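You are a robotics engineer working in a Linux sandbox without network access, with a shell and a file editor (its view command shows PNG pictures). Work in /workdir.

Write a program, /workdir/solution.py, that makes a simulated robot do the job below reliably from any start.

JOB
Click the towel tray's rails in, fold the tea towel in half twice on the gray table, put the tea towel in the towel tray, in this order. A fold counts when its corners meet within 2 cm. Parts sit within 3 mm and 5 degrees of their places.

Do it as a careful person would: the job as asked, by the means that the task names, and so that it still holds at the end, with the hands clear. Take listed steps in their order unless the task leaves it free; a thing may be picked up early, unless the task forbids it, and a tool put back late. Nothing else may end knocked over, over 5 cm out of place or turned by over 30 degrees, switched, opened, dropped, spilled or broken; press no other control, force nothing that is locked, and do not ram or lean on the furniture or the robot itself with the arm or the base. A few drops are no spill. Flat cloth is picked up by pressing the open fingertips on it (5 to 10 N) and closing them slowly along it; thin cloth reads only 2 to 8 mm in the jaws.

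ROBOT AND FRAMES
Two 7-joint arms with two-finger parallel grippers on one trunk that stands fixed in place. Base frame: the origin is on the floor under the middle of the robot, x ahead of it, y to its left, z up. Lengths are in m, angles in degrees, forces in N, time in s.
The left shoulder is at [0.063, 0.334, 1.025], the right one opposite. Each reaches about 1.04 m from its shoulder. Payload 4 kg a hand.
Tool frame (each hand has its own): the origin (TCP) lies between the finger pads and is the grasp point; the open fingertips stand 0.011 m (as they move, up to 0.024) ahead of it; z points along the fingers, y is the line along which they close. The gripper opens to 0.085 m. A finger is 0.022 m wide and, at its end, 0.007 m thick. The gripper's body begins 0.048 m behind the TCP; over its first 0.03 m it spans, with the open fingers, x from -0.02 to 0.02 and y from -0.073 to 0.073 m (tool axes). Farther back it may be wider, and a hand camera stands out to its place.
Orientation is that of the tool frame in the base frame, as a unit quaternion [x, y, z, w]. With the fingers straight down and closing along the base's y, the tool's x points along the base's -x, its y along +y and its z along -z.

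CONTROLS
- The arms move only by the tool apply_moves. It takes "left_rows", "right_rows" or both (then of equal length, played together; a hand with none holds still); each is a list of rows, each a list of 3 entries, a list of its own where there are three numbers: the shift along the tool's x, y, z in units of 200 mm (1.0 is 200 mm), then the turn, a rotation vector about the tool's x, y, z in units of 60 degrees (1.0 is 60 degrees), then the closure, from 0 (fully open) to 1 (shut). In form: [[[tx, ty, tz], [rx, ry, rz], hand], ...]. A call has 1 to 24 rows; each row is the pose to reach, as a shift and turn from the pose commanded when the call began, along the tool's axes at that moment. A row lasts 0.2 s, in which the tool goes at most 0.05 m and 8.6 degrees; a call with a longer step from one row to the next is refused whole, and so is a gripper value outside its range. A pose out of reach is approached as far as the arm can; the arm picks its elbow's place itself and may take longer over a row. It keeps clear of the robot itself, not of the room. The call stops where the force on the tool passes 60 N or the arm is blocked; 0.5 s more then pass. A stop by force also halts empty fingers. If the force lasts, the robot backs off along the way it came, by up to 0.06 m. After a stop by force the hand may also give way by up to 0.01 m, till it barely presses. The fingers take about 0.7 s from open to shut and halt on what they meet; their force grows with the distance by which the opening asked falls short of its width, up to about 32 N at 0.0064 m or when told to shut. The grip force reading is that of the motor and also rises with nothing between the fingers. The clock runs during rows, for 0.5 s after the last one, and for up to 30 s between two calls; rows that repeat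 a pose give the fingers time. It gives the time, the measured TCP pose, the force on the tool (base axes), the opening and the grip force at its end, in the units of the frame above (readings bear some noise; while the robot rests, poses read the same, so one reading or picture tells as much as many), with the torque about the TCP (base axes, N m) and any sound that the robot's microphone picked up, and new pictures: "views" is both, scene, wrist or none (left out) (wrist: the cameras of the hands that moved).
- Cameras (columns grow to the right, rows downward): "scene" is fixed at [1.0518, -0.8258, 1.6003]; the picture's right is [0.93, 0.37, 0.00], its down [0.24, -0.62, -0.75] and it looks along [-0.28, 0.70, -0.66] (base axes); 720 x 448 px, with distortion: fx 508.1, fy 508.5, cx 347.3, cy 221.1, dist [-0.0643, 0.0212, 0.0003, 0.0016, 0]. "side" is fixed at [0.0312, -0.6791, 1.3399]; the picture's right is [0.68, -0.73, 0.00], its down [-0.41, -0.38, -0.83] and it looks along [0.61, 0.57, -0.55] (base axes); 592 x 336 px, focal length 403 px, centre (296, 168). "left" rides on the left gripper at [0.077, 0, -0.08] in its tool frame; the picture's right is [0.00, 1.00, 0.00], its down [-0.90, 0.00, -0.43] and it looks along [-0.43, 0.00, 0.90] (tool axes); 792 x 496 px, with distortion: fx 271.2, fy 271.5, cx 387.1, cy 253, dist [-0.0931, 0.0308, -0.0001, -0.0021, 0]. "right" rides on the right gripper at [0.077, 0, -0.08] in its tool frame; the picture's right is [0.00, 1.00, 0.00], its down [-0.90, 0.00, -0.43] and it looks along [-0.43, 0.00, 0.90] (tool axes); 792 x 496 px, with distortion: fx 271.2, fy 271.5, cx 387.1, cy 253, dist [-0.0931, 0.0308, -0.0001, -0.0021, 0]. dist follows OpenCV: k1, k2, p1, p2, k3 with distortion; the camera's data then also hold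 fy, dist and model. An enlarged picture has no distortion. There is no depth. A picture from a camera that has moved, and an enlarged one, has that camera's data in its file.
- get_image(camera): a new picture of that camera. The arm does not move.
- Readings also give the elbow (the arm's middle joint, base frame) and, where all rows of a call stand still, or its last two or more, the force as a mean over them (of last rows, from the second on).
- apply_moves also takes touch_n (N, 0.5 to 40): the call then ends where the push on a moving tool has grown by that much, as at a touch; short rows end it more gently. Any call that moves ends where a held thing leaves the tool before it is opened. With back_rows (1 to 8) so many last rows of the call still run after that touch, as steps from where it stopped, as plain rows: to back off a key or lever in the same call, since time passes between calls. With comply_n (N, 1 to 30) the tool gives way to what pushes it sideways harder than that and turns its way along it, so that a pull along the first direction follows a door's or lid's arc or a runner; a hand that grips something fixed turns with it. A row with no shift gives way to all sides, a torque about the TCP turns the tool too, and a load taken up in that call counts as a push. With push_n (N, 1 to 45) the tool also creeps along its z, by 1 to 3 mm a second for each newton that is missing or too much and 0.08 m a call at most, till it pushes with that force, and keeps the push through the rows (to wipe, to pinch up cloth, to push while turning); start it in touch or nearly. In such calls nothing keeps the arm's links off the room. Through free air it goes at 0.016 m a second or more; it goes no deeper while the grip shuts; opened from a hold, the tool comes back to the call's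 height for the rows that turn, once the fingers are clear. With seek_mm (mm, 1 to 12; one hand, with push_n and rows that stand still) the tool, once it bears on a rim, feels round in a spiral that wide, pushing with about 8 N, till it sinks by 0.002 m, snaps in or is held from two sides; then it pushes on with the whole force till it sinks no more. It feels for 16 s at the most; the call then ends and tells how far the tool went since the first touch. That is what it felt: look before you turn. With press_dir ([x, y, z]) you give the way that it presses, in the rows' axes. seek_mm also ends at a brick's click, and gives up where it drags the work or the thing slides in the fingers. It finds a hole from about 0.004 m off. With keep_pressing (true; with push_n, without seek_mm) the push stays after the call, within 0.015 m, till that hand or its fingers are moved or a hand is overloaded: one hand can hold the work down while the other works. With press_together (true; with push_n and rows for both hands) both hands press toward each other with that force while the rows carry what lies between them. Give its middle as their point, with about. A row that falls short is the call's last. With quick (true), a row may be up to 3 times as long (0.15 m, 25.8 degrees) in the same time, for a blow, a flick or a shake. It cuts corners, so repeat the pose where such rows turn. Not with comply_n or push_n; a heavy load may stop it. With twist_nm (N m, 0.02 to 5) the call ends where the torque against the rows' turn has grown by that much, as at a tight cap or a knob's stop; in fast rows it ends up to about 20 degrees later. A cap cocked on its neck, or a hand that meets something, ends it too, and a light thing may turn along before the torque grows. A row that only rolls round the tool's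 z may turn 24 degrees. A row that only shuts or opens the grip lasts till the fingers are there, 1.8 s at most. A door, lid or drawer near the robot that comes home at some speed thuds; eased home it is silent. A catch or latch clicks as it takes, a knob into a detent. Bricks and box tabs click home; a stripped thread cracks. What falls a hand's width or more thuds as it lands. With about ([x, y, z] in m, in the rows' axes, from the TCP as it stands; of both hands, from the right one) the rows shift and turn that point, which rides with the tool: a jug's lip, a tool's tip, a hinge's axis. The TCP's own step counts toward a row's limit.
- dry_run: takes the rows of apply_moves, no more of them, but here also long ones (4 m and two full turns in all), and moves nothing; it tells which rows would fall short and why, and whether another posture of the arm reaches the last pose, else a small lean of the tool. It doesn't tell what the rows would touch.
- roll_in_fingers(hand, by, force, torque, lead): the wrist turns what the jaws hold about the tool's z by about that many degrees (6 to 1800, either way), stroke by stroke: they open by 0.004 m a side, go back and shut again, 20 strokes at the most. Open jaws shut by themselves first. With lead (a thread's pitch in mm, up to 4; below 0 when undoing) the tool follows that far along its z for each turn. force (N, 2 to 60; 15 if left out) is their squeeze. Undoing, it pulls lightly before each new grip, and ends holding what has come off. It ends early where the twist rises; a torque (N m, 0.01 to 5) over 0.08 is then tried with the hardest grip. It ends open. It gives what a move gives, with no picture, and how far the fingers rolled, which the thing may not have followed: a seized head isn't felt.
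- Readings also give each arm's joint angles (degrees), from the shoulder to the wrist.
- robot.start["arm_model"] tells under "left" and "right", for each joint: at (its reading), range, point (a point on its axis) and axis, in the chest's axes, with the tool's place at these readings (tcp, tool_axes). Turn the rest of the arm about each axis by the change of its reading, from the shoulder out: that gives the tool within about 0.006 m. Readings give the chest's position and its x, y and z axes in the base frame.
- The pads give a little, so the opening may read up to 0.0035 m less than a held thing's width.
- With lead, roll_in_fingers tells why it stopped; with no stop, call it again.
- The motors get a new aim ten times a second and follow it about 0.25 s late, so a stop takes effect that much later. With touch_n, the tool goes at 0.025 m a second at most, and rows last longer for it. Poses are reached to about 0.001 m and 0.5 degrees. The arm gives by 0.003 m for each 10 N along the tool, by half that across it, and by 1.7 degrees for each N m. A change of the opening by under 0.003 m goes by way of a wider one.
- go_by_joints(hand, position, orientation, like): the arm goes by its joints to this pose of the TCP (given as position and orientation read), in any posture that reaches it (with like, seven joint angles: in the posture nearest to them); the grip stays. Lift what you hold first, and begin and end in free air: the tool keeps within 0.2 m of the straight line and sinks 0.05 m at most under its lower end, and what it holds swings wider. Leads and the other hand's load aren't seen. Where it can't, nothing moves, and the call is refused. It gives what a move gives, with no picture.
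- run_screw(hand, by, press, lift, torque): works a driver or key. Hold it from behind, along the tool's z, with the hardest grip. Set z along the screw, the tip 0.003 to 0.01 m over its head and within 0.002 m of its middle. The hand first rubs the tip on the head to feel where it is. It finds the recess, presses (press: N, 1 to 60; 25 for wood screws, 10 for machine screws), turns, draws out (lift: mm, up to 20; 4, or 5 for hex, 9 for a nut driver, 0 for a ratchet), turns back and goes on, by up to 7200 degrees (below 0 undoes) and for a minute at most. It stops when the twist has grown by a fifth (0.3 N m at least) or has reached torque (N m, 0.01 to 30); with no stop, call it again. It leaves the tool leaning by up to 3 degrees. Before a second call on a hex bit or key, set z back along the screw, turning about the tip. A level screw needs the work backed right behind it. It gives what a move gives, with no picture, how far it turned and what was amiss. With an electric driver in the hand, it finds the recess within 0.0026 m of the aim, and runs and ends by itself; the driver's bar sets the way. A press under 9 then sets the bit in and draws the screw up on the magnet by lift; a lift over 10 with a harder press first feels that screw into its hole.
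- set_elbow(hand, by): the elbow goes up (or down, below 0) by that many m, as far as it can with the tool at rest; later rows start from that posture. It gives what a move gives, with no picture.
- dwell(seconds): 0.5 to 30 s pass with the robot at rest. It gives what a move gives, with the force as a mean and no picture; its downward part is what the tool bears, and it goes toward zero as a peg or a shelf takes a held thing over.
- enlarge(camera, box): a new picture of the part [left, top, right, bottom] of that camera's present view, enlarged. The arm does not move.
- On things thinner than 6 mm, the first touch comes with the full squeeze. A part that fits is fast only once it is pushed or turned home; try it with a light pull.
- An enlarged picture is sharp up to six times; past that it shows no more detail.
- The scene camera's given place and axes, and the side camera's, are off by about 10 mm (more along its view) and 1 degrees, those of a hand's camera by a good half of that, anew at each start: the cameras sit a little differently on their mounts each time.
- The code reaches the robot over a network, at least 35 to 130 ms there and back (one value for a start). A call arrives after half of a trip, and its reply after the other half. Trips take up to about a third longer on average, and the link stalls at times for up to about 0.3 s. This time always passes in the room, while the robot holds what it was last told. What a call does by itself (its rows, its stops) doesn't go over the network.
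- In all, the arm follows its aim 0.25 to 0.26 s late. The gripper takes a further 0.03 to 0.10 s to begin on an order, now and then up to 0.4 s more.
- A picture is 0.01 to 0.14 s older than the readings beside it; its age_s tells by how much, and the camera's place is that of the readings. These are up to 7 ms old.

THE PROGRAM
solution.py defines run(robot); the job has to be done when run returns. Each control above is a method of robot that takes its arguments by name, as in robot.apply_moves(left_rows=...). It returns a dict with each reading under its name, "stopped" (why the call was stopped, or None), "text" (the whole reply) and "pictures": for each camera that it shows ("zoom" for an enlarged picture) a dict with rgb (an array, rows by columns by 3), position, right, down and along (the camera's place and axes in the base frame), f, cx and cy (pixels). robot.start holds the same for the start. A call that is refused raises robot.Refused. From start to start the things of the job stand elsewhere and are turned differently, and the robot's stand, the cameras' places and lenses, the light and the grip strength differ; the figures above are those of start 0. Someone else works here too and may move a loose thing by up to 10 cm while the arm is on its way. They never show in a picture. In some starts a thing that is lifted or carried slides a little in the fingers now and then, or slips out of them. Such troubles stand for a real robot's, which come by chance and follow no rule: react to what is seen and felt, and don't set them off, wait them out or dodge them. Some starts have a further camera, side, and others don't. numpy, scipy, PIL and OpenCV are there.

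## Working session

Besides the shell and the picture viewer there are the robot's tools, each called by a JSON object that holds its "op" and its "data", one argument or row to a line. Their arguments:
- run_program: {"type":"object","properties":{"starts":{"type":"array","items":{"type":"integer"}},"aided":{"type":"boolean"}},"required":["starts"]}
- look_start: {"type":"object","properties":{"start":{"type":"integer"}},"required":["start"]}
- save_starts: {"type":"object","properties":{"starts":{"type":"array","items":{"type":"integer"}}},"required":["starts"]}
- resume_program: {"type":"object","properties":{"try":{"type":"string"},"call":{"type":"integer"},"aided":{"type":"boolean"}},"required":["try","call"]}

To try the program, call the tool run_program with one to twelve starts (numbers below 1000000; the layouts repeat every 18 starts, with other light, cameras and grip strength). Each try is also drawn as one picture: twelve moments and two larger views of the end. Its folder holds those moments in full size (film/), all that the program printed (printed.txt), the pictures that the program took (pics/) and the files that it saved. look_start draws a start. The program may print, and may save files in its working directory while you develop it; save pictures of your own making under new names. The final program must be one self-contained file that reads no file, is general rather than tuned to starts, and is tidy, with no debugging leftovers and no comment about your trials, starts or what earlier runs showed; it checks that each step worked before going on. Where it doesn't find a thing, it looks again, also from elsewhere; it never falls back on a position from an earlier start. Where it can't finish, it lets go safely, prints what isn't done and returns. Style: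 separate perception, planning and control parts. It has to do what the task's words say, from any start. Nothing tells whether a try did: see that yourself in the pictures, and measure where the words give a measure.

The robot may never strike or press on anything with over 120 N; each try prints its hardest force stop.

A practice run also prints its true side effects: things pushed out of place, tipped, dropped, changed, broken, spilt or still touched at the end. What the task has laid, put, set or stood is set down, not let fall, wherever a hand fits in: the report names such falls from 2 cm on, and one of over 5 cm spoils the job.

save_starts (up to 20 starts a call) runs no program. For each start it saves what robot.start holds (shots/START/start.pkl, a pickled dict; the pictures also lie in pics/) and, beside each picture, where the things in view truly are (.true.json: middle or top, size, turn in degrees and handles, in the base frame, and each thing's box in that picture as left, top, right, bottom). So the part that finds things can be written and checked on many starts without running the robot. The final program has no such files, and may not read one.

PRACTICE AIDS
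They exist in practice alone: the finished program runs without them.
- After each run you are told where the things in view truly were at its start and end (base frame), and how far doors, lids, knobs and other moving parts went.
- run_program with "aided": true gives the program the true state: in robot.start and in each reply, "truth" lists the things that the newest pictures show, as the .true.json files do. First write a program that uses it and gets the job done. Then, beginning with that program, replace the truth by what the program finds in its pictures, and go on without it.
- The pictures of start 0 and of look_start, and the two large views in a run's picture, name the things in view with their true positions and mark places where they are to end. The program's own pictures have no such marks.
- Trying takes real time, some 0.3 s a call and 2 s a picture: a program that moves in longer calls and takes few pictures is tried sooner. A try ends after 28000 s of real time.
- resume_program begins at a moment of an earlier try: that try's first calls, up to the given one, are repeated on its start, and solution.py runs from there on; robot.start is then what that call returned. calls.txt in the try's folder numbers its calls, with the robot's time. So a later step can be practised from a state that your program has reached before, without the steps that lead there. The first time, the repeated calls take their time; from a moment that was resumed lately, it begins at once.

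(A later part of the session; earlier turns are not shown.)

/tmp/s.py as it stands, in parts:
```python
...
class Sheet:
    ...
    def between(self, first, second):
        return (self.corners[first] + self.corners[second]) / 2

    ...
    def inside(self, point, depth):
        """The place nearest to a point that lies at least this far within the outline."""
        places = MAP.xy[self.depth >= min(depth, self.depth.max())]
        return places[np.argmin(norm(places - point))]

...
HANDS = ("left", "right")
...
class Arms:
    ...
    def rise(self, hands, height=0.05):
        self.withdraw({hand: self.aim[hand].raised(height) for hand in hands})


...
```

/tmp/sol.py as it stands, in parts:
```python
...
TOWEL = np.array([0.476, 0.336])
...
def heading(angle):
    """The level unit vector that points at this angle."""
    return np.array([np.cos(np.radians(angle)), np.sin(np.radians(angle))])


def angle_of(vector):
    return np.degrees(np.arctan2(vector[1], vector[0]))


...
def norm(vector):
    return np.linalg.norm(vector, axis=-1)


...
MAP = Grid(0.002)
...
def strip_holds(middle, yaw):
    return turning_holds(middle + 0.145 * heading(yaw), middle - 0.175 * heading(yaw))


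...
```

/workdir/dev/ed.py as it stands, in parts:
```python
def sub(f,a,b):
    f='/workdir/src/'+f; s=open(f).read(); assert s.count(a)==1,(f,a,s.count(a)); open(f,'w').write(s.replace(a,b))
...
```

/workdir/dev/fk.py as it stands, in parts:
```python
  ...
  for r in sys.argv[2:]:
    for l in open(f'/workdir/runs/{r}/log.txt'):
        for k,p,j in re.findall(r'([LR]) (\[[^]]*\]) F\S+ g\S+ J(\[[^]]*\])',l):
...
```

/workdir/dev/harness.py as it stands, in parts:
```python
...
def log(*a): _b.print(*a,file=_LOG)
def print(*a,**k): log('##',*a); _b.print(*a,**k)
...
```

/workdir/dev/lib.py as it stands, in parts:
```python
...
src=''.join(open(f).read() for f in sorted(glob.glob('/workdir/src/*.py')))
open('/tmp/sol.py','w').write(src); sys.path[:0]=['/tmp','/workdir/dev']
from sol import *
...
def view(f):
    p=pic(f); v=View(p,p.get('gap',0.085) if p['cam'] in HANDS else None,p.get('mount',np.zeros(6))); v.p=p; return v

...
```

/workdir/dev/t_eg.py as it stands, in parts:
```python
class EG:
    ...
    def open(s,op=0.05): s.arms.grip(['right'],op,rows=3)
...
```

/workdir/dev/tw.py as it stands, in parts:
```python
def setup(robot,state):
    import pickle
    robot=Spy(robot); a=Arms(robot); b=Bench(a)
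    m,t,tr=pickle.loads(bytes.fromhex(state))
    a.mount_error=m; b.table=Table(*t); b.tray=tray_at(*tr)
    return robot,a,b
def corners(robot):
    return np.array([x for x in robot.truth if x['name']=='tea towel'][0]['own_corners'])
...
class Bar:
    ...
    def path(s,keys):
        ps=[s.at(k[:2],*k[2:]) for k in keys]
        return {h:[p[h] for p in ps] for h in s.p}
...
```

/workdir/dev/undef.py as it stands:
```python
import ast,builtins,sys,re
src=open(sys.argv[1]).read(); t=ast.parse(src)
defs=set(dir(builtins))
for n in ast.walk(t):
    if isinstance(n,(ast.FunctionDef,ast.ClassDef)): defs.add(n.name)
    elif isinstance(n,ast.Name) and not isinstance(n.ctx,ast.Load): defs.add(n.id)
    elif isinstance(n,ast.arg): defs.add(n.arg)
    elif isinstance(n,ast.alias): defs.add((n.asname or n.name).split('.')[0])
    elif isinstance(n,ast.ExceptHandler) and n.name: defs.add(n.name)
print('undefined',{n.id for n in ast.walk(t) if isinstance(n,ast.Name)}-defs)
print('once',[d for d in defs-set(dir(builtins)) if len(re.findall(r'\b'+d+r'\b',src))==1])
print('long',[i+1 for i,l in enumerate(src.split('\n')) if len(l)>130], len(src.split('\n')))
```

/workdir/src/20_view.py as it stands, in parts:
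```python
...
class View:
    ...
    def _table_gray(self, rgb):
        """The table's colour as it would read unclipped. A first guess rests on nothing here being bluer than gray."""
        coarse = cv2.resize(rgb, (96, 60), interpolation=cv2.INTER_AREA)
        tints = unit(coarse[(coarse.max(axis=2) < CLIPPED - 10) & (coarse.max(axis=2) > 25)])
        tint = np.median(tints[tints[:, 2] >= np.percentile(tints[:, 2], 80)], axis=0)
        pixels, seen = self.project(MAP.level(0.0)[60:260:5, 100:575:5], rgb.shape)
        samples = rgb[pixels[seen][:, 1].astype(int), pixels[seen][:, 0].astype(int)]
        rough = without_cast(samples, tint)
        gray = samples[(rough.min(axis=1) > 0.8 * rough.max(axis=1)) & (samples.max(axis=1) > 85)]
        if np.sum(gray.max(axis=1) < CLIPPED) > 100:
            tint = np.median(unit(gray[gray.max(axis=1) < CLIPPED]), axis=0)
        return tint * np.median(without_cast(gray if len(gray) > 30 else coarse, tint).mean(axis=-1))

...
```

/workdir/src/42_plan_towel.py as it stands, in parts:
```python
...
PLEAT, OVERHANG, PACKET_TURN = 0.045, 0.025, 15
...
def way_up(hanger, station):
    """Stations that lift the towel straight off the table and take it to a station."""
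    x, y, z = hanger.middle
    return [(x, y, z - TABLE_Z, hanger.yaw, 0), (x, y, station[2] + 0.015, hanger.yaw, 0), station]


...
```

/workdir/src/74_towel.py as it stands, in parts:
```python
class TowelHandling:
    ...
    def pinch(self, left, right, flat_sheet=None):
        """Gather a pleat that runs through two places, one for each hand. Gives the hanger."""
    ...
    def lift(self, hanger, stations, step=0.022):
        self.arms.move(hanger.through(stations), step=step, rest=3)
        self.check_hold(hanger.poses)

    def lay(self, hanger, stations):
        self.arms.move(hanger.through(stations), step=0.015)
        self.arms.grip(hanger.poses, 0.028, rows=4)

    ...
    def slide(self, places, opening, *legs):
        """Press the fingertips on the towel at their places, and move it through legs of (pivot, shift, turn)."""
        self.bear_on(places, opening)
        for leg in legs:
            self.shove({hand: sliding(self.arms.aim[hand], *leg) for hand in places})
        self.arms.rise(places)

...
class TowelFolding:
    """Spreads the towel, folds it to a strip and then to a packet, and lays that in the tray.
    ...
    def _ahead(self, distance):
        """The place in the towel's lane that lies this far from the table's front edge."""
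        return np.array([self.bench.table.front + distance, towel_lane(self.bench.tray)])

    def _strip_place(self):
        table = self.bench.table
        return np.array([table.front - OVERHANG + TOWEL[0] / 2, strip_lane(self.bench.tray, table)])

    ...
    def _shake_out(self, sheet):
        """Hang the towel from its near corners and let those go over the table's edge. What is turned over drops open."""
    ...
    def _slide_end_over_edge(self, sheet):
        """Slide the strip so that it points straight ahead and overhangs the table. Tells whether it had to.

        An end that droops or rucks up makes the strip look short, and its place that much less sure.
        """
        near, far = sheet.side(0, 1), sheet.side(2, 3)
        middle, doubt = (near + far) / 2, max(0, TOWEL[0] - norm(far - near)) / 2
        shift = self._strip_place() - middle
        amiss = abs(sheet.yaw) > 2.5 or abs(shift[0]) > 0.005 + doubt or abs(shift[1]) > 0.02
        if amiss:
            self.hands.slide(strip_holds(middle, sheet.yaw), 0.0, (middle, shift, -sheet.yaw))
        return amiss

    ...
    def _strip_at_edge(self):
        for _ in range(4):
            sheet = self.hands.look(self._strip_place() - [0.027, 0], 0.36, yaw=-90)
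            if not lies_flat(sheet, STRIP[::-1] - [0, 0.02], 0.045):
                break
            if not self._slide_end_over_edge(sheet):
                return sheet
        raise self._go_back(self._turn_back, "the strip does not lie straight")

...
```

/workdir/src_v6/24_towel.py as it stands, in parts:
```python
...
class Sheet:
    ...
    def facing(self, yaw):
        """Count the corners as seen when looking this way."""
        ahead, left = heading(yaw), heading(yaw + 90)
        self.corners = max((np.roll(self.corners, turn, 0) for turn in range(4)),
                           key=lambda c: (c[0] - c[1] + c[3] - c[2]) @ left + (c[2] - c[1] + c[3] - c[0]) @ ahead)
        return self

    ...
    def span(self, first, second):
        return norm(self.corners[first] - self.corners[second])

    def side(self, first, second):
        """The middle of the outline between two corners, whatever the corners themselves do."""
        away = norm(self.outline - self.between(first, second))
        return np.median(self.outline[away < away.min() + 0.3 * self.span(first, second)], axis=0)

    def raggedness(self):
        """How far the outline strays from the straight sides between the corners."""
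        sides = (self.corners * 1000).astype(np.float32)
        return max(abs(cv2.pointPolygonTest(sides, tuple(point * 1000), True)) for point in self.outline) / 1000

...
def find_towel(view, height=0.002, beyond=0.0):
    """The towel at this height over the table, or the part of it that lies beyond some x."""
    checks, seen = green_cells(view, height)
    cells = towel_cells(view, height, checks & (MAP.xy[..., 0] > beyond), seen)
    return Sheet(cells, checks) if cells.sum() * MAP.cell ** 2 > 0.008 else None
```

```bash
cd /workdir; cat src/60_ctl.py src/70_bench.py
```

```text
# ---------------------------------------------------------------------------------------------
# Control
# ---------------------------------------------------------------------------------------------

class Trouble(Exception):
    """A step did not work out."""


class Arms:
    """Moves the hands through poses given in the base frame, and reads their senses."""

    ROWS_PER_CALL = 24
    ROW_TURN = 8.0
    RELAXED = {"left": [30, 15, 30, 100, 0, 40, 0], "right": [0, 15, 0, 100, 0, 40, 0]}
    SIDEWAYS = {hand: [-6, 34, 1, 112, 51, -60, 59] for hand in HANDS}

    def __init__(self, robot):
        self.robot = robot
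        self.reading = robot.start
        self.aim = {hand: self.pose(hand) for hand in HANDS}
        self.opening = {hand: 0.0 if self.reading[f"{hand}_gripper_force"] > 5 else self.gap(hand) for hand in HANDS}
        self.mount_error = {hand: np.zeros(6) for hand in HANDS}
        self.posture = {hand: self.RELAXED for hand in HANDS}
        self.clicks = 0

    def pose(self, hand):
        return Pose(np.array(self.reading[f"{hand}_position"], float),
                    Rotation.from_quat(self.reading[f"{hand}_orientation"]).as_matrix())

    def gap(self, hand):
        return self.reading[f"{hand}_finger_gap"]

    def force(self, hand):
        return np.array(self.reading[f"{hand}_force"], float)

    def elbow_swing(self, hand):
        return elbow_swing(hand, self.pose(hand), np.array(self.reading[f"{hand}_elbow"], float))

    def wound_up(self, hand):
        return np.abs(np.subtract(self.reading[f"{hand}_joint angles"], self.RELAXED[hand])[::2]).max() > 30

    def _call(self, control, **arguments):
        try:
            reply = getattr(self.robot, control)(**arguments)
        except self.robot.Refused as refusal:
            raise Trouble(f"the robot refused a call ({refusal})") from refusal
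        self.clicks += "snap" in reply["text"]
        return reply

    def look(self, camera, masked=True):
        picture = self._call("get_image", camera=camera)["pictures"][camera]
        if camera not in HANDS:
            return View(picture)
        return View(picture, self.gap(camera) if masked else None, self.mount_error[camera])

    def assume(self, hand, pose, posture, tries=3):
        """Go to a pose by the joints, ending as near as can be to the joint angles of a posture."""
        try:
            self.reading = self._call(
                "go_by_joints", hand=hand, position=pose.position.tolist(),
                orientation=Rotation.from_matrix(pose.axes).as_quat().tolist(), like=posture[hand])
        except Trouble:
            if tries == 1:
                raise
            self.move({hand: [drawn_in(hand, self.aim[hand].raised(0.01))]})
            self.assume(hand, pose, posture, tries - 1)
        self.aim[hand], self.posture[hand] = self.pose(hand), posture

    def unwind(self, hand, pose):
        self.assume(hand, pose, self.RELAXED)

    def raise_elbow(self, hand):
        self.reading = self._call("set_elbow", hand=hand, by=0.2)

    def play(self, tracks, **options):
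        """Run (pose, opening) rows for one or both hands. Tells whether they all ran to their end."""
        for first in range(0, len(next(iter(tracks.values()))), self.ROWS_PER_CALL):
            parts = {hand: track[first:first + self.ROWS_PER_CALL] for hand, track in tracks.items()}
            rows = {f"{hand}_rows": [self._row(hand, *step) for step in part] for hand, part in parts.items()}
            self.reading = self._call("apply_moves", **rows, **options)
            cut_short = bool(self.reading["stopped"]) or "out of reach" in self.reading["text"]
            for hand, part in parts.items():
                self.aim[hand], self.opening[hand] = part[-1]
                if cut_short or "push_n" in options or "comply_n" in options:
                    self.aim[hand] = self._aim_under_load(hand)
            if cut_short:
                return False
        return True

    def _row(self, hand, pose, opening):
        aim = self.aim[hand]
        return [((pose.position - aim.position) @ aim.axes / 0.2).tolist(), (aim.turn_to(pose) / 60).tolist(),
                float(np.clip(1 - opening / FULL_OPENING, 0, 1))]

    def _aim_under_load(self, hand):
        """The commanded pose, told from the measured one and from how far the arm gives way."""
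        pose, force = self.pose(hand), self.force(hand)
        return pose.moved(-pose.axes @ (force @ pose.axes * [1.5e-4, 1.5e-4, 3e-4])) if norm(force) > 2.5 else pose

    def try_move(self, paths, step=0.04, opening=None, rest=0, **options):
        """Lead the hands through their lists of poses in step, and hold still for `rest` rows."""
        tracks = {hand: [] for hand in paths}
        last = {hand: self.aim[hand] for hand in paths}
        for goals in zip(*paths.values()):
            count = max(max(norm(goal.position - last[hand].position) / step,
                            norm(last[hand].turn_to(goal)) / self.ROW_TURN) for hand, goal in zip(paths, goals))
            count = max(1, int(np.ceil(count)))
            for hand, goal in zip(paths, goals):
                width = self.opening[hand] if opening is None else opening
                tracks[hand] += [(last[hand].toward(goal, (row + 1) / count), width) for row in range(count)]
                last[hand] = goal
        return self.play({hand: track + track[-1:] * rest for hand, track in tracks.items()}, **options)

    def move(self, paths, **options):
        if not self.try_move(paths, **options):
            raise Trouble(self.reading["stopped"] or "a pose was out of reach")

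    def place(self, hand, *poses, **options):
        """Move one hand and take out what it misses its last pose by."""
        self.move({hand: poses}, rest=2, **options)
        for _ in range(2):
            self.aim[hand] = self.pose(hand)
            if norm(self.aim[hand].position - poses[-1].position) < 0.0004 \
                    and norm(self.aim[hand].turn_to(poses[-1])) < 0.15:
                break
            self.move({hand: poses[-1:]}, rest=1)

    def grip(self, hands, opening, rows=1, rest=0, **options):
        """Take the fingers to this opening, spread over so many rows."""
        return self.play({hand: [(self.aim[hand], width) for width in
                                 [*np.linspace(self.opening[hand], opening, rows + 1)[1:], *[opening] * rest]]
                          for hand in hands}, **options)

    def press_along(self, tracks, force, **options):
        """Run rows while pushing down with this force."""
        down = unit(sum(-UP @ self.aim[hand].axes for hand in tracks))
        return self.play(tracks, push_n=force, press_dir=down.tolist(), **options)

    def press(self, hand, force, rows, **options):
        return self.press_along({hand: [(self.aim[hand], self.opening[hand])] * rows}, force, **options)

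    def withdraw(self, goals):
        """Take empty hands out of the work. Cloth that slides off the fingers, or the other arm, may halt them once."""
        if not self.try_move({hand: [drawn_in(hand, goal)] for hand, goal in goals.items()}, step=0.02):
            apart = 0.03 * ("other arm" in self.reading["text"])
            self.move({hand: [drawn_in(hand, goal.moved([0, apart * np.sign(SHOULDER[hand][1]), 0]))]
                       for hand, goal in goals.items()}, step=0.02)

    def rise(self, hands, height=0.05):
        self.withdraw({hand: self.aim[hand].raised(height) for hand in hands})


# ---------------------------------------------------------------------------------------------
# The job
# ---------------------------------------------------------------------------------------------

class Bench:
    """Takes the cameras round the table and keeps what they found."""

    FREE_HEIGHT = TABLE_Z + 0.11

    def __init__(self, arms):
        self.arms = arms
        self.table = None
        self.tray = None
        self.filled_seats = set()
        self.rails, self.strays = [], []
        self.missed = None
        self.failed_searches = 0
        self.cloth = np.zeros(MAP.xy.shape[:2], bool)

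    def _routes(self, goals):
        """Paths over everything on the table, and the least room that they leave between the arms."""
        paths = {}
        for hand, goal in goals.items():
            start = self.arms.aim[hand]
            ends = [drawn_in(hand, pose.raised(max(0, self.FREE_HEIGHT - pose.position[2]))) for pose in (start, goal)]
            paths[hand] = [*swing(hand, *ends), goal]
        rooms = [clearance({**self.arms.aim, **dict(zip(paths, poses))}) for poses in zip(*paths.values())]
        return paths, min(rooms[1:]) - min(0.04, clearance(self.arms.aim), rooms[-1] if len(goals) > 1 else 1)

    def mind_the_wall(self, hands):
        if "left" in hands and self.arms.elbow_swing("left") > 8:
            self.arms.raise_elbow("left")

    def travel(self, goals, opening=None, rest=0):
        """Take empty hands to their goals. An arm that would be in the way steps aside."""
        self.mind_the_wall(goals)
        paths, room = self._routes(goals)
        if room < -0.005:
            self.park(*(HANDS if len(goals) > 1 else [other_hand(*goals)]))
            paths, _ = self._routes(goals)
        self.arms.move(paths, step=0.045, opening=opening, rest=rest)

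    def _stand_down(self):
        """Hands that work from the sides rise apart and go home by the joints, which keeps the elbows in."""
        arms = self.arms
        poses = {hand: arms.aim[hand] for hand in HANDS if arms.posture[hand] is arms.SIDEWAYS}
        if poses:
            arms.withdraw({hand: pose.moved([0, 0.02 * np.sign(SHOULDER[hand][1]), max(0, TABLE_Z + 0.14 - pose.position[2])])
                           for hand, pose in poses.items()})
        for hand in poses:
            arms.assume(hand, sideways_pose(hand), arms.SIDEWAYS)
            arms.unwind(hand, parking_pose(hand))

    def park(self, *hands):
        self._stand_down()
        goals = {hand: parking_pose(hand) for hand in hands
                 if norm(self.arms.aim[hand].position - parking_pose(hand).position) > 0.02}
        if len(goals) == 1 and self._routes(goals)[1] < -0.005:
            goals = {hand: parking_pose(hand) for hand in HANDS}
        if goals:
            self.arms.move(self._routes(goals)[0], step=0.045)
        for hand, pose in goals.items():
            if self.arms.wound_up(hand):
                self.arms.unwind(hand, pose)

    def clear_hands(self):
        """Open the fingers a little and take both hands up and away, as far as that can be done."""
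        for hand in HANDS:
            if self.arms.opening[hand] < 0.02:
                with suppress(Trouble):
                    self.arms.grip([hand], self.arms.gap(hand) + 0.024, rows=3)
        for hand in sorted(HANDS, key=lambda hand: -self.arms.aim[hand].position[2]):
            with suppress(Trouble):
                self.park(hand)

    def come_down(self, places, opening, height=0.007):
        """Bring the fingertips to just over their places, given as (xy, axes)."""
        poses = {hand: touching(xy, height, axes, opening) for hand, (xy, axes) in places.items()}
        self.travel({hand: pose.raised(0.055) for hand, pose in poses.items()}, opening=opening)
        self.mind_the_wall(places)
        self.arms.move({hand: [pose.raised(0.006), pose] for hand, pose in poses.items()}, step=0.013)

    def drag(self, strokes, step=0.01, opening=0.0, height=0.007):
        """Press the fingertips on what lies at the strokes' starts and draw it along the table."""
        arms = self.arms
        self.come_down({hand: (start, axes) for hand, (start, _, axes) in strokes.items()}, opening, height)
        rows = min(18, 1 + int(max(norm(end - start) for start, end, _ in strokes.values()) / step))
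        shares = [*np.zeros(5), *np.linspace(0, 1, rows + 1)]
        arms.press_along({hand: [(arms.aim[hand].moved(share * np.append(end - start, 0)), opening) for share in shares]
                          for hand, (start, end, _) in strokes.items()}, 5.5)
        arms.rise(strokes)

    def view_from(self, hand, pose):
        self.travel({hand: pose}, opening=FULL_OPENING, rest=3)
        return self.arms.look(hand)

    def prepare(self):
        """Find the tray, learn from it how the hands' cameras sit, and find the table's edges."""
        for hand in HANDS:
            self.arms.unwind(hand, parking_pose(hand).moved([0, -0.08 if hand == "left" else 0, 0]))
        for _ in range(3):
            if self._calibrate():
                return
        raise Trouble("the tray could not be measured")

    def _calibrate(self):
        self.park("left")
        self.locate_tray(afresh=True)
        stations = {"right": [((-0.01, 0.14), 0), ((0, 0.12), 90), ((-0.02, 0), 0), ((0, -0.1), -90), ((-0.01, -0.14), 0)],
                    "left": [((-0.02, 0.3), 0), ((-0.02, 0.08), -80), ((-0.03, 0.1), 0)]}
        views = {}
        for hand, offsets in stations.items():
            views[hand] = [self.view_from(hand, viewing_pose(hand, self.tray.xy + offset, 0.265, yaw=yaw))
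                           for offset, yaw in offsets]
            error, tray, misfit = find_mount_error(views[hand], self.tray, tray_known=hand == "left")
            if misfit > 0.0012 or norm(error[:3]) > 0.025:
                return False
            self.arms.mount_error[hand] = error
            if hand == "right":
                self.tray = tray
                self.park(hand)
        self.table = find_table(views["right"] + views["left"], self.tray)
        return True

    def locate_tray(self, afresh=False):
        """Measure the tray from above; look for it from elsewhere if it is not where it was."""
        for attempt in range(5):
            if attempt or afresh:
                sight = self.arms.look("scene") if attempt < 2 else \
                    self.view_from("right", viewing_pose("right", np.array([0.66, 0.2 * attempt - 0.85]), 0.42))
                self.tray = find_tray(sight) or self.tray
            if self.tray is not None:
                view = self.view_from("right", viewing_pose("right", self.tray.xy - [0.01, 0], 0.28))
                rough = find_tray(view)
                if rough is not None:
                    centred = norm(rough.xy - self.tray.xy) < 0.04
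                    self.tray, quality = measure_tray(view, rough, len(self.filled_seats) == 4)
                    if centred and (quality > 0.6 or afresh):
                        return view
        raise Trouble("the tray was not found")

    def locate_tray_from_left(self):
        """Measure the assembled tray while the right hand is full."""
        for offset in ([-0.02, 0.28], [0.02, 0.22]):
            view = self.view_from("left", viewing_pose("left", self.tray.xy + offset, 0.36))
            tray, quality = measure_tray(view, find_tray(view) or self.tray, railed=True)
            if quality > 0.6:
                self.tray = tray
                self.park("left")
                return
        raise Trouble("the tray was not found")

    def survey(self):
        """Look over the whole table for the rails and the towel, from other places after a rail was overlooked."""
        self.park("left")
        views = [self.locate_tray()]
        shift = 0.035 * heading(140 * self.failed_searches) - [0.02, 0] if self.failed_searches else np.zeros(2)
        stations = {"right": [(0.68, self.tray.xy[1] + 0.2)],
                    "left": [(0.53, 0.06), (0.68, 0.0), (0.68, 0.2), (0.68, 0.37), (0.57, 0.33)]}
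        for hand, places in stations.items():
            self.park(other_hand(hand))
            views += [self.view_from(hand, viewing_pose(hand, xy + shift, 0.33, self.table)) for xy in places]
        standing = find_standing_rails(views, self.table.area & (self.tray.distance(MAP.xy) > 0), self.fitted)
        self.rails = [rail for rail in standing if not (self.missed and alongside(rail, self.missed))]
        self.missed = None
        self.strays = find_stray_rails(views, self.table.area, self.rails + self.fitted)
        del self.strays[max(0, 4 - len(self.rails + self.fitted)):]
        self.cloth = ndimage.binary_fill_holes(ndimage.binary_closing(
            MAP.carve(views, [ndimage.maximum_filter(view.greenness, 9) > 0.5 for view in views], [0.01]), iterations=4))

    def measure_strays(self):
        """Look at each fallen rail from both sides, to tell how high it lies."""
        measured = []
        for rough in self.strays:
            hand = "left" if rough.xy[1] > 0 else "right"
            self.park(other_hand(hand))
            views = [self.view_from(hand, viewing_pose(hand, rough.at(0, offset) - [0.03, 0], 0.28, self.table))
                     for offset in (-0.15, -0.05, 0.05, 0.15)]
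            measured.append(measure_stray_rail(views, rough, self.rails_besides(rough)))
        self.strays = [rail for rail in measured if rail is not None]
        if not self.strays:
            raise Trouble("a fallen rail could not be measured")

    @property
    def fitted(self):
        return [seats(self.tray)[index] for index in self.filled_seats]

    def rails_besides(self, rail):
        return [other for other in self.rails + self.strays + self.fitted if other is not rail]

    def forget(self, rail):
        self.rails, self.strays = ([other for other in rails if other is not rail] for rails in (self.rails, self.strays))

    def heights(self):
        """How high things stand on the map."""
        heights = np.where(self.cloth, 0.06, 0.0)
        for box in tray_solid(self.tray) + self.rails_besides(None):
            heights = np.maximum(heights, box.top * (box.distance(MAP.xy) < 0))
        return heights
```

```bash
cd /workdir; cp -r src src_v7; PYTHONPATH=dev python3 - <<'E'
from ed import *
sub('20_view.py','''        tint = np.median(tints[tints[:, 2] >= np.percentile(tints[:, 2], 80)], axis=0)
''','''        blueness = tints[:, 2] / (tints[:, 1] + 0.01)
        tint = np.median(tints[blueness >= np.percentile(blueness, 80)], axis=0)
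''')
sub('24_towel.py','''    def raggedness(self):''','''    def midline(self, share):
        """The middle of a cut across the sheet that has this share of it on its near side."""
        along = MAP.xy[self.cells] @ heading(self.yaw)
        return MAP.xy[self.cells][np.abs(along - np.quantile(along, share)) < 0.012].mean(axis=0)

    def raggedness(self):''')
sub('74_towel.py','''        near, far = sheet.side(0, 1), sheet.side(2, 3)
        middle, doubt = (near + far) / 2, max(0, TOWEL[0] - norm(far - near)) / 2
        shift = self._strip_place() - middle
        amiss = abs(sheet.yaw) > 2.5 or abs(shift[0]) > 0.005 + doubt or abs(shift[1]) > 0.02
        if amiss:
            self.hands.slide(strip_holds(middle, sheet.yaw), 0.0, (middle, shift, -sheet.yaw))
''','''        near, far, spine = sheet.side(0, 1), sheet.side(2, 3), sheet.midline(0.65)
        yaw = angle_of(spine - sheet.midline(0.12))
        middle = spine + heading(yaw) * (heading(yaw) @ ((near + far) / 2 - spine))
        shift, doubt = self._strip_place() - middle, max(0, TOWEL[0] - norm(far - near)) / 2
        amiss = abs(yaw) > 2.5 or abs(shift[0]) > 0.005 + doubt or abs(shift[1]) > 0.02
        if amiss:
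            self.hands.slide(strip_holds(middle, yaw), 0.0, (middle, shift, -yaw))
''')
sub('74_towel.py','''STRIP[::-1] - [0, 0.02], 0.045)''','''STRIP[::-1] - [0.01, 0.01], 0.07)''')
E
cat > /tmp/a.py <<'E'
import sys,re; sys.path.insert(0,'/workdir/dev')
from lib import *
for r in sorted(glob.glob('runs/101_*')+glob.glob('runs/095_*')):
    L=open(r+'/log.txt').read().split('\n'); ks=[int(L[i-1].split()[0]) for i,l in enumerate(L) if l.startswith('sheet 1')]
    out=[]
    for k in ks:
        v=view(glob.glob(f'{r}/p{k:03d}_*.pkl')[0]); s=find_towel(v)
        if s.span(0,1)>0.3: s.facing(90)
        near, far, spine = s.side(0, 1), s.side(2, 3), s.midline(0.65)
        yaw = angle_of(spine - s.midline(0.12))
        middle = spine + heading(yaw) * (heading(yaw) @ ((near + far) / 2 - spine))
        out.append(f'p{k} yaw {s.yaw:.1f}->{yaw:.1f} d{((middle-(near+far)/2)*1000).round().astype(int)} len {norm(far-near):.3f}')
    print(r[5:],*out,sep=' | ')
E
python3 /tmp/a.py
```

```text
095_start11 | p334 yaw 90.2->90.6 d[-3  0] len 0.474 | p343 yaw 0.7->0.2 d[ 0 -1] len 0.470
095_start18 | p308 yaw 89.6->90.3 d[-4  0] len 0.474 | p317 yaw 0.8->0.6 d[0 1] len 0.468
095_start19 | p310 yaw 89.8->90.4 d[-4  0] len 0.474 | p319 yaw 0.7->0.3 d[0 1] len 0.468
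095_start20 | p452 yaw 90.1->90.9 d[-4  0] len 0.475 | p461 yaw 0.5->1.0 d[0 2] len 0.468
095_start23
095_start24 | p587 yaw 90.3->91.0 d[-5  0] len 0.476 | p596 yaw 1.0->0.7 d[ 0 -1] len 0.478 | p606 yaw -0.2->-0.5 d[ 0 -3] len 0.468
095_start25
095_start26
095_start27 | p290 yaw 89.3->89.9 d[-2  0] len 0.478 | p299 yaw 1.0->0.8 d[ 0 -3] len 0.478
095_start29 | p286 yaw 89.4->89.8 d[-3  0] len 0.472 | p295 yaw 1.0->0.6 d[ 0 -1] len 0.468
095_start31 | p308 yaw 89.1->89.4 d[-2  0] len 0.474 | p317 yaw 0.7->0.5 d[0 0] len 0.470
095_start9 | p281 yaw 89.6->90.3 d[-4  0] len 0.476 | p290 yaw 0.9->0.9 d[0 0] len 0.482
101_start1012 | p353 yaw 90.8->90.8 d[-4  0] len 0.472 | p362 yaw 2.3->0.6 d[ 0 -6] len 0.467
101_start1014 | p371 yaw 89.1->89.4 d[-4  0] len 0.474 | p380 yaw 1.2->0.5 d[ 0 -1] len 0.468
101_start1036 | p313 yaw 89.3->89.9 d[-2  0] len 0.474 | p322 yaw 1.3->0.6 d[ 0 -1] len 0.464
101_start1051 | p306 yaw 90.3->90.4 d[-3  0] len 0.472 | p315 yaw 0.6->0.1 d[ 0 -1] len 0.468
101_start1058 | p658 yaw 89.9->90.4 d[-5  0] len 0.474 | p667 yaw 1.4->0.6 d[ 0 -4] len 0.476
101_start1061 | p318 yaw 90.3->90.8 d[-3  0] len 0.474 | p327 yaw 3.6->1.2 d[  0 -12] len 0.468
101_start1062 | p311 yaw 90.3->90.9 d[-2  0] len 0.472 | p320 yaw 1.1->1.0 d[ 0 -1] len 0.468
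101_start1074 | p389 yaw 89.8->90.3 d[-5  0] len 0.474 | p398 yaw 2.2->0.5 d[ 0 -6] len 0.458
101_start15 | p272 yaw 90.1->90.5 d[-3  0] len 0.472 | p281 yaw 0.4->0.6 d[0 1] len 0.474
101_start23 | p322 yaw 89.3->89.8 d[-3  0] len 0.474 | p331 yaw 0.6->0.6 d[0 0] len 0.468
101_start26
101_start39 | p391 yaw 89.9->90.5 d[-4  0] len 0.470 | p400 yaw 0.2->0.5 d[0 2] len 0.474
```

```bash
cd /workdir; PYTHONPATH=dev python3 - <<'E'
from ed import *
between('42_plan_towel.py','def way_back_over_edge','def way_ahead_over_edge','''def way_back(edge, y, over_edge):
    """Stations that lay the hanging towel down toward the robot, if need be till its held edge is off the table.

    Its hem first trails over the table for a while, or it would end up turned under.
    """
    drop = TOWEL[1] - PLEAT
    ending = ((0.11, 0.17), (0.015, 0.03), (-0.012, 0.012)) if over_edge else ((0.14, 0.15), (0.06, 0.012))
    return [(edge + ahead, y, height, 90, 0) for ahead, height in (
        (drop + 0.095, drop + 0.025), (drop + 0.08, drop - 0.02), (drop - 0.06, drop - 0.035), *ending)]


''')
between('74_towel.py','    def _shake_out','    def _swing_end_off_table','''    def _shake_out(self, sheet):
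        """Hang the towel from its near corners, so that what is turned over drops open.

        A doubled towel is pinched farther in, to get the top layer alone. Only an open one is let go over
        the table's edge, which opens the held corners too.
        """
        hands, doubled = self.hands, sheet.area < 0.7 * TOWEL.prod()
        hanger = hands.pinch(*(sheet.inside(corner + [0.055 if doubled else 0.03, 0], 0.035 if doubled else 0.024)
                               for corner in sheet.corners[:2]))
        laying = way_back(*self._ahead(0), over_edge=not doubled)
        hands.lift(hanger, way_up(hanger, laying[0]))
        hands.lay(hanger, laying)
        self.arms.rise(HANDS)

''')
E
cat src/*.py > /tmp/s.py; python3 dev/undef.py /tmp/s.py; sed -n '/def way_back/,/def way_ahead/p' src/42_plan_towel.py; sed -n '/def _shake_out/,/def _swing/p' src/74_towel.py
cat > dev/r_step.py <<'E'
def run(robot):
    robot,arms,bench=setup(robot,STATE); bench.filled_seats={0,1,2,3}; t=TowelFolding(bench); t.ATTEMPTS=NATT; t.step=getattr(t,STEP)
    try: t.run()
    except Trouble as e: print(e)
E
(echo "STEP='_fold_across'; NATT=1"; cat dev/r_step.py) | ./mkt 101_start1061
```

```text
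undefined set()
once []
long [] 2201
def way_back(edge, y, over_edge):
    """Stations that lay the hanging towel down toward the robot, if need be till its held edge is off the table.

    Its hem first trails over the table for a while, or it would end up turned under.
    """
    drop = TOWEL[1] - PLEAT
    ending = ((0.11, 0.17), (0.015, 0.03), (-0.012, 0.012)) if over_edge else ((0.14, 0.15), (0.06, 0.012))
    return [(edge + ahead, y, height, 90, 0) for ahead, height in (
        (drop + 0.095, drop + 0.025), (drop + 0.08, drop - 0.02), (drop - 0.06, drop - 0.035), *ending)]


def way_ahead_over_edge(edge, y):
    def _shake_out(self, sheet):
        """Hang the towel from its near corners, so that what is turned over drops open.

        A doubled towel is pinched farther in, to get the top layer alone. Only an open one is let go over
        the table's edge, which opens the held corners too.
        """
        hands, doubled = self.hands, sheet.area < 0.7 * TOWEL.prod()
        hanger = hands.pinch(*(sheet.inside(corner + [0.055 if doubled else 0.03, 0], 0.035 if doubled else 0.024)
                               for corner in sheet.corners[:2]))
        laying = way_back(*self._ahead(0), over_edge=not doubled)
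        hands.lift(hanger, way_up(hanger, laying[0]))
        hands.lay(hanger, laying)
        self.arms.rise(HANDS)

    def _swing_end_off_table(self, sheet, end):
```

{"op": "resume_program", "data": {
  "try": "101_start1061",
  "call": 327,
  "aided": true
}}

```text
start 1061: the program ran to its end; ended at 838 s after 65 calls; force stops 0; side effects: none; picture: runs/102_start1061/film.png
truly, at the start (base frame, m): long rail middle [0.663, 0.469, 0.757], turned 77.0 degrees; long rail middle [0.706, 0.255, 0.757], turned -80.0 degrees; short rail middle [0.625, 0.347, 0.757], turned 12.0 degrees; short rail middle [0.724, -0.122, 0.757], turned -156.0 degrees; tea towel middle [0.777, 0.104, 0.758], its own corners [[0.686, 0.204, 0.741], [0.706, 0.049, 0.741], [0.901, 0.025, 0.742], [0.873, 0.233, 0.742]], 23% lying open; gray table top [0.845, 0.025, 0.74], turned -90.0 degrees; towel tray top [0.71, -0.35, 0.749], turned -90.0 degrees; towel tray middle [0.71, -0.35, 0.747], turned -90.0 degrees; door lever middle [0.339, 0.622, 1.021], turned to -0.0 degrees (shut 0.0, open 40.0)
truly, at the end (base frame, m): long rail middle [0.709, -0.226, 0.766], turned 90.0 degrees; long rail middle [0.708, -0.476, 0.766], turned -90.0 degrees; short rail middle [0.859, -0.352, 0.766], turned -90.0 degrees; short rail middle [0.559, -0.35, 0.766], turned -90.0 degrees; tea towel middle [0.719, -0.349, 0.752], its own corners [[0.591, -0.289, 0.75], [0.615, -0.259, 0.752], [0.615, -0.256, 0.75], [0.591, -0.291, 0.752]], 28% lying open; gray table top [0.845, 0.025, 0.74], turned -90.0 degrees; towel tray top [0.709, -0.351, 0.749], turned -90.0 degrees; towel tray middle [0.709, -0.351, 0.747], turned -90.0 degrees; door lever middle [0.339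, 0.622, 1.021], turned to -0.0 degrees (shut 0.0, open 40.0)
truly, parts that move: door lever turns from 0 (shut) to 40 (open) degrees: -0 at the start, -0 to -0 on the way, -0 at the end
its outline is uneven, so its corners may not meet
```

```bash
cd /workdir; ./tws 102_start1061; ls runs/102_start1061 | grep pkl | tr '\n' ' '; ./raw 4 480 102_start1061:$(ls runs/102_start1061 | grep '^p[0-9]' | cut -c2-4 | tr '\n' ',' | sed 's/,$//')
```

```text
102_start1061 
  p3 f1 [0.173 0.146 0.422 0.468 0.446 0.496] rag 0.050 gap 6 
     JAWS[0.0027,0.0027] true [[931,128,758],[472,116,744],[469,113,744],[931,122,755]] 
     far[0.75,0.055] true [[755,134,743],[519,116,982],[518,113,989],[753,133,741]] 
  p24 f2 [0.175 0.173 0.238 0.239 0.297 0.294] rag 0.004 gap 12 [[8,-4,-7],[0,0,0],[1,0,2],[5,-3,-8]] 
  p32 f2 [0.177 0.174 0.241 0.238 0.297 0.297] rag 0.005 gap 12 [[8,-4,-7],[0,0,0],[1,0,2],[5,-4,-8]] 
     JAWSpat true [[738,159,742],[730,163,748],[732,163,750],[735,160,741]] 
     JAWS0.0041 true [[652,220,742],[642,222,749],[642,222,750],[649,220,741]] 
  p61 f2 [0.192 0.166 0.234 0.202 0.273 0.289] rag 0.031 gap 42 [[-24,-30,-2],[0,0,0],[0,3,-2],[-24,-32,0]] 
  p63 f2 [0.19  0.17  0.232 0.213 0.282 0.29 ] rag 0.023 gap 42 [[-24,-30,-2],[0,0,0],[0,3,-2],[-24,-32,0]] 
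  p65 f2 [0.193 0.164 0.233 0.202 0.271 0.29 ] rag 0.031 gap 42 [[-24,-30,-2],[0,0,0],[0,3,-2],[-24,-32,0]]  
p003_left.pkl p010_left.pkl p013_left.pkl p014_right.pkl p024_left.pkl p032_left.pkl p037_left.pkl p050_right.pkl p054_left.pkl p061_right.pkl p063_right.pkl p065_right.pkl 
```

View /workdir/v/m.png

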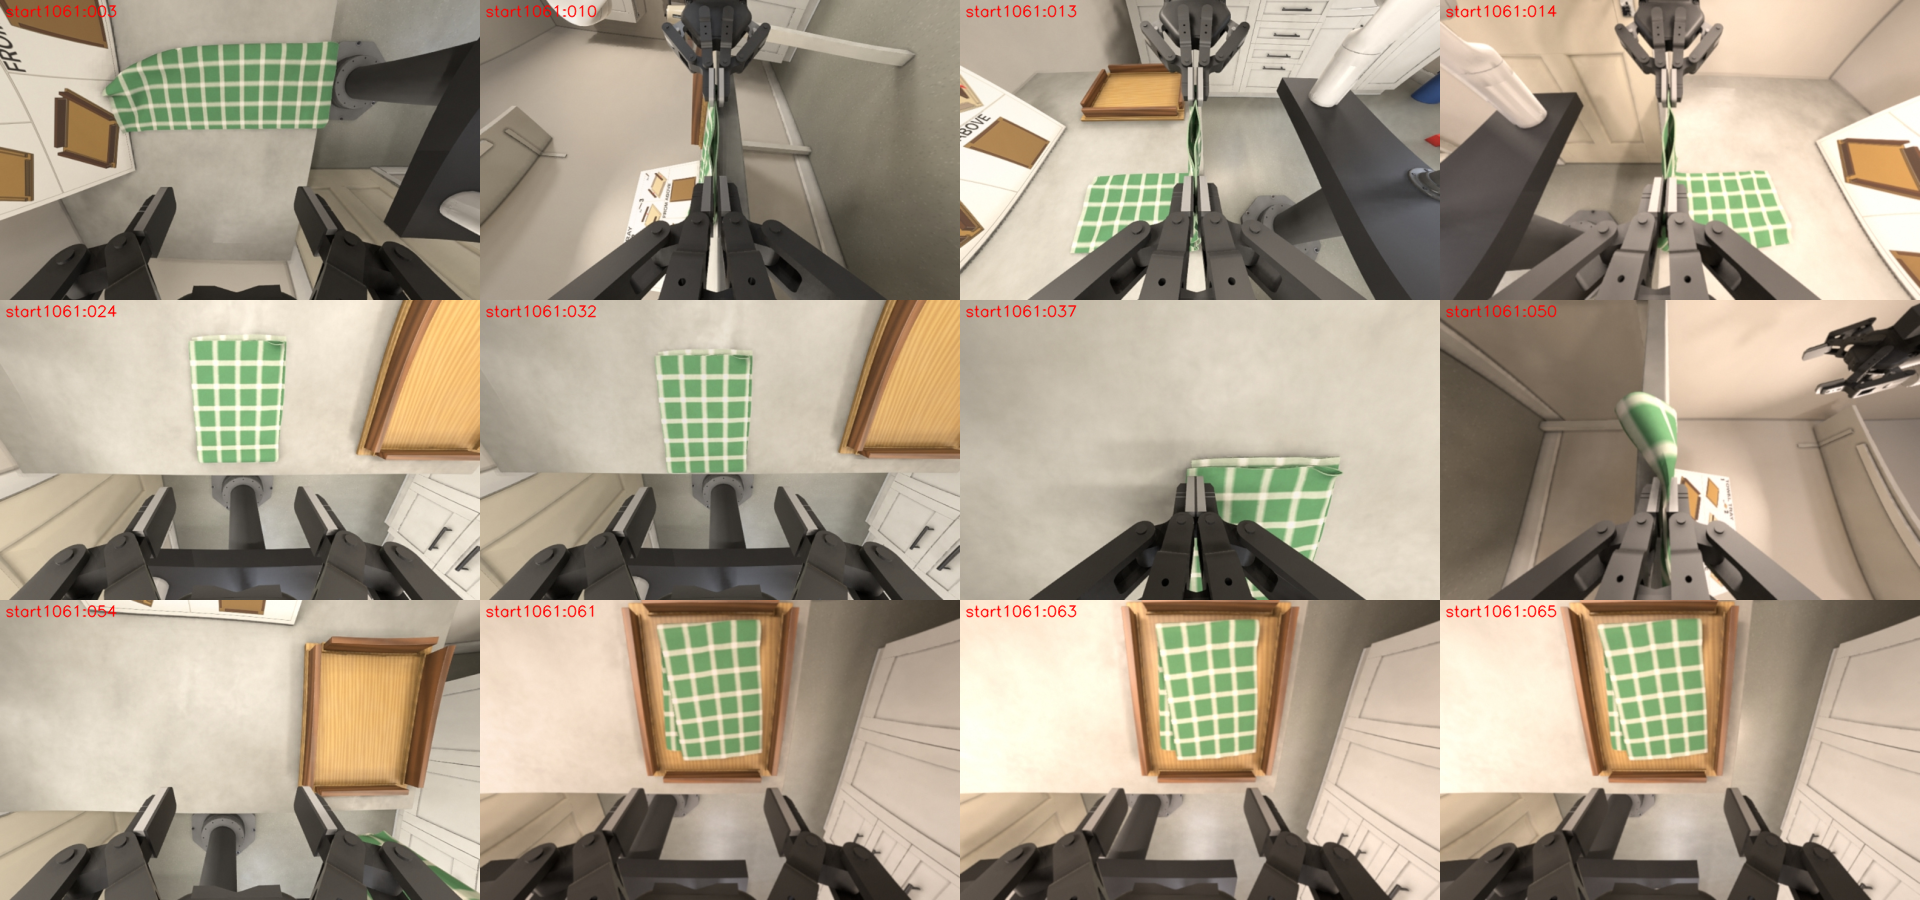

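```bash
cd /workdir; ./ok 4 450 102_start1061:32,61 101_start1058:728 101_start1014:439; awk '$1>=38 && $1<=61' runs/102_start1061/log.txt | cut -c1-260 | grep -v "^[a-z]"
```

```text
38 t=767/668  L [0.5799,0.3331,1.0356] F[-0.2,0.2,-0.3] g0.0 J[14,13,19,99,-9,43,8] 
39 t=772/670  R [0.5048,0.0849,0.877] F[0.1,0.8,-0.7] g0.0503 J[8,41,-36,104,7,8,74] 
40 t=776/673  R [0.4667,0.0832,0.7582] F[-0.2,0.1,0.2] g0.0503 J[17,97,-27,118,29,-109,132] 
41 t=778/674  R [0.4668,0.0853,0.762] F[-0.5,-1.0,-0.4] g0.0503 J[17,96,-28,118,29,-109,132] 
42 t=778/674  R [0.4667,0.0852,0.7616] F[-0.7,-0.2,1.3] g0.0503 J[17,97,-28,118,29,-109,132] 
43 t=782/676  L [0.6224,0.078,0.8114] F[-0.3,-0.7,-0.8] g0.0799 J[29,54,13,64,-12,62,-9] 
44 t=784/679  L [0.6239,0.0774,0.7568] F[-1.1,0.6,2.7] g0.0802 J[29,58,12,66,-12,56,-8] 
45 t=785/683 {'push_n': 7} L [0.6243,0.0772,0.756] F[-1.8,0.5,6.9] g0.0807 J[29,58,12,66,-12,56,-8] 
46 t=790/702 {'push_n': 7} L [0.563,0.1121,0.7559] F[-0.2,1.3,5.5] g0.0807 J[31,51,14,85,-15,45,-18] 
47 t=793/709  R [0.4646,0.0828,0.7395] F[1.4,-1.0,5.5] g0.0041 J[17,100,-27,115,32,-109,133] 
48 t=794/713  L [0.5598,0.1112,0.8016] F[0.0,0.0,-0.2] g0.08 J[31,46,14,84,-14,50,-19] 
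49 t=797/722  L [0.5789,0.333,1.0357] F[-0.7,0.0,0.5] g0.08 J[13,13,17,99,-8,43,7] 
50 get_image right towel [[0.652, 0.22, 0.742], [0.642, 0.222, 0.749], [0.642, 0.222, 0.75], [0.649, 0.22, 0.741]] open 0.26 top 0.768 
51 t=803/754  R [0.4475,-0.0586,1.0096] F[0.0,-0.3,-0.3] g0.0035 J[25,21,13,96,-38,67,103] 
52 t=808/769  R [0.4488,-0.3514,1.0099] F[0.1,-0.3,-0.3] g0.0035 J[-5,21,26,97,-34,83,131] 
53 t=812/778  L [0.6387,-0.0687,0.998] F[0.7,-0.2,-1.3] g0.0846 J[45,48,17,45,-2,73,-35] 
54 get_image left towel [[0.435, -0.278, 0.784], [0.442, -0.25, 0.808], [0.448, -0.245, 0.809], [0.428, -0.284, 0.787]] open 0.05 top 1.027 
55 t=816/789  L [0.5791,0.332,1.0358] F[0.1,0.4,0.6] g0.0846 J[13,13,18,98,-8,44,7] 
56 t=822/806  R [0.6024,-0.3519,0.8563] F[-0.5,-0.3,-0.1] g0.0035 J[-6,49,21,77,-45,75,132] 
57 t=825/821  R [0.7842,-0.3526,0.7835] F[0.0,-0.6,1.1] g0.0035 J[-10,74,18,32,-50,80,119] 
58 t=827/827  R [0.784,-0.3528,0.7831] F[-0.3,0.3,1.2] g0.0283 J[-10,74,18,32,-50,80,119] 
59 t=829/832  R [0.7921,-0.3504,0.8438] F[0.6,0.7,-0.1] g0.0283 J[-11,73,18,24,-48,86,112] 
60 t=833/834  L [0.5791,0.3316,1.0359] F[-0.3,-0.5,-0.2] g0.0846 J[13,13,18,98,-8,44,7] | R [0.6579,-0.3501,0.9847] F[-0.5,0.0,-0.4] g0.0851 J[20,45,51,62,-35,82,23] 
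61 get_image right towel [[0.591, -0.289, 0.75], [0.615, -0.259, 0.752], [0.615, -0.256, 0.75], [0.591, -0.291, 0.752]] open 0.28 top 0.768 
```

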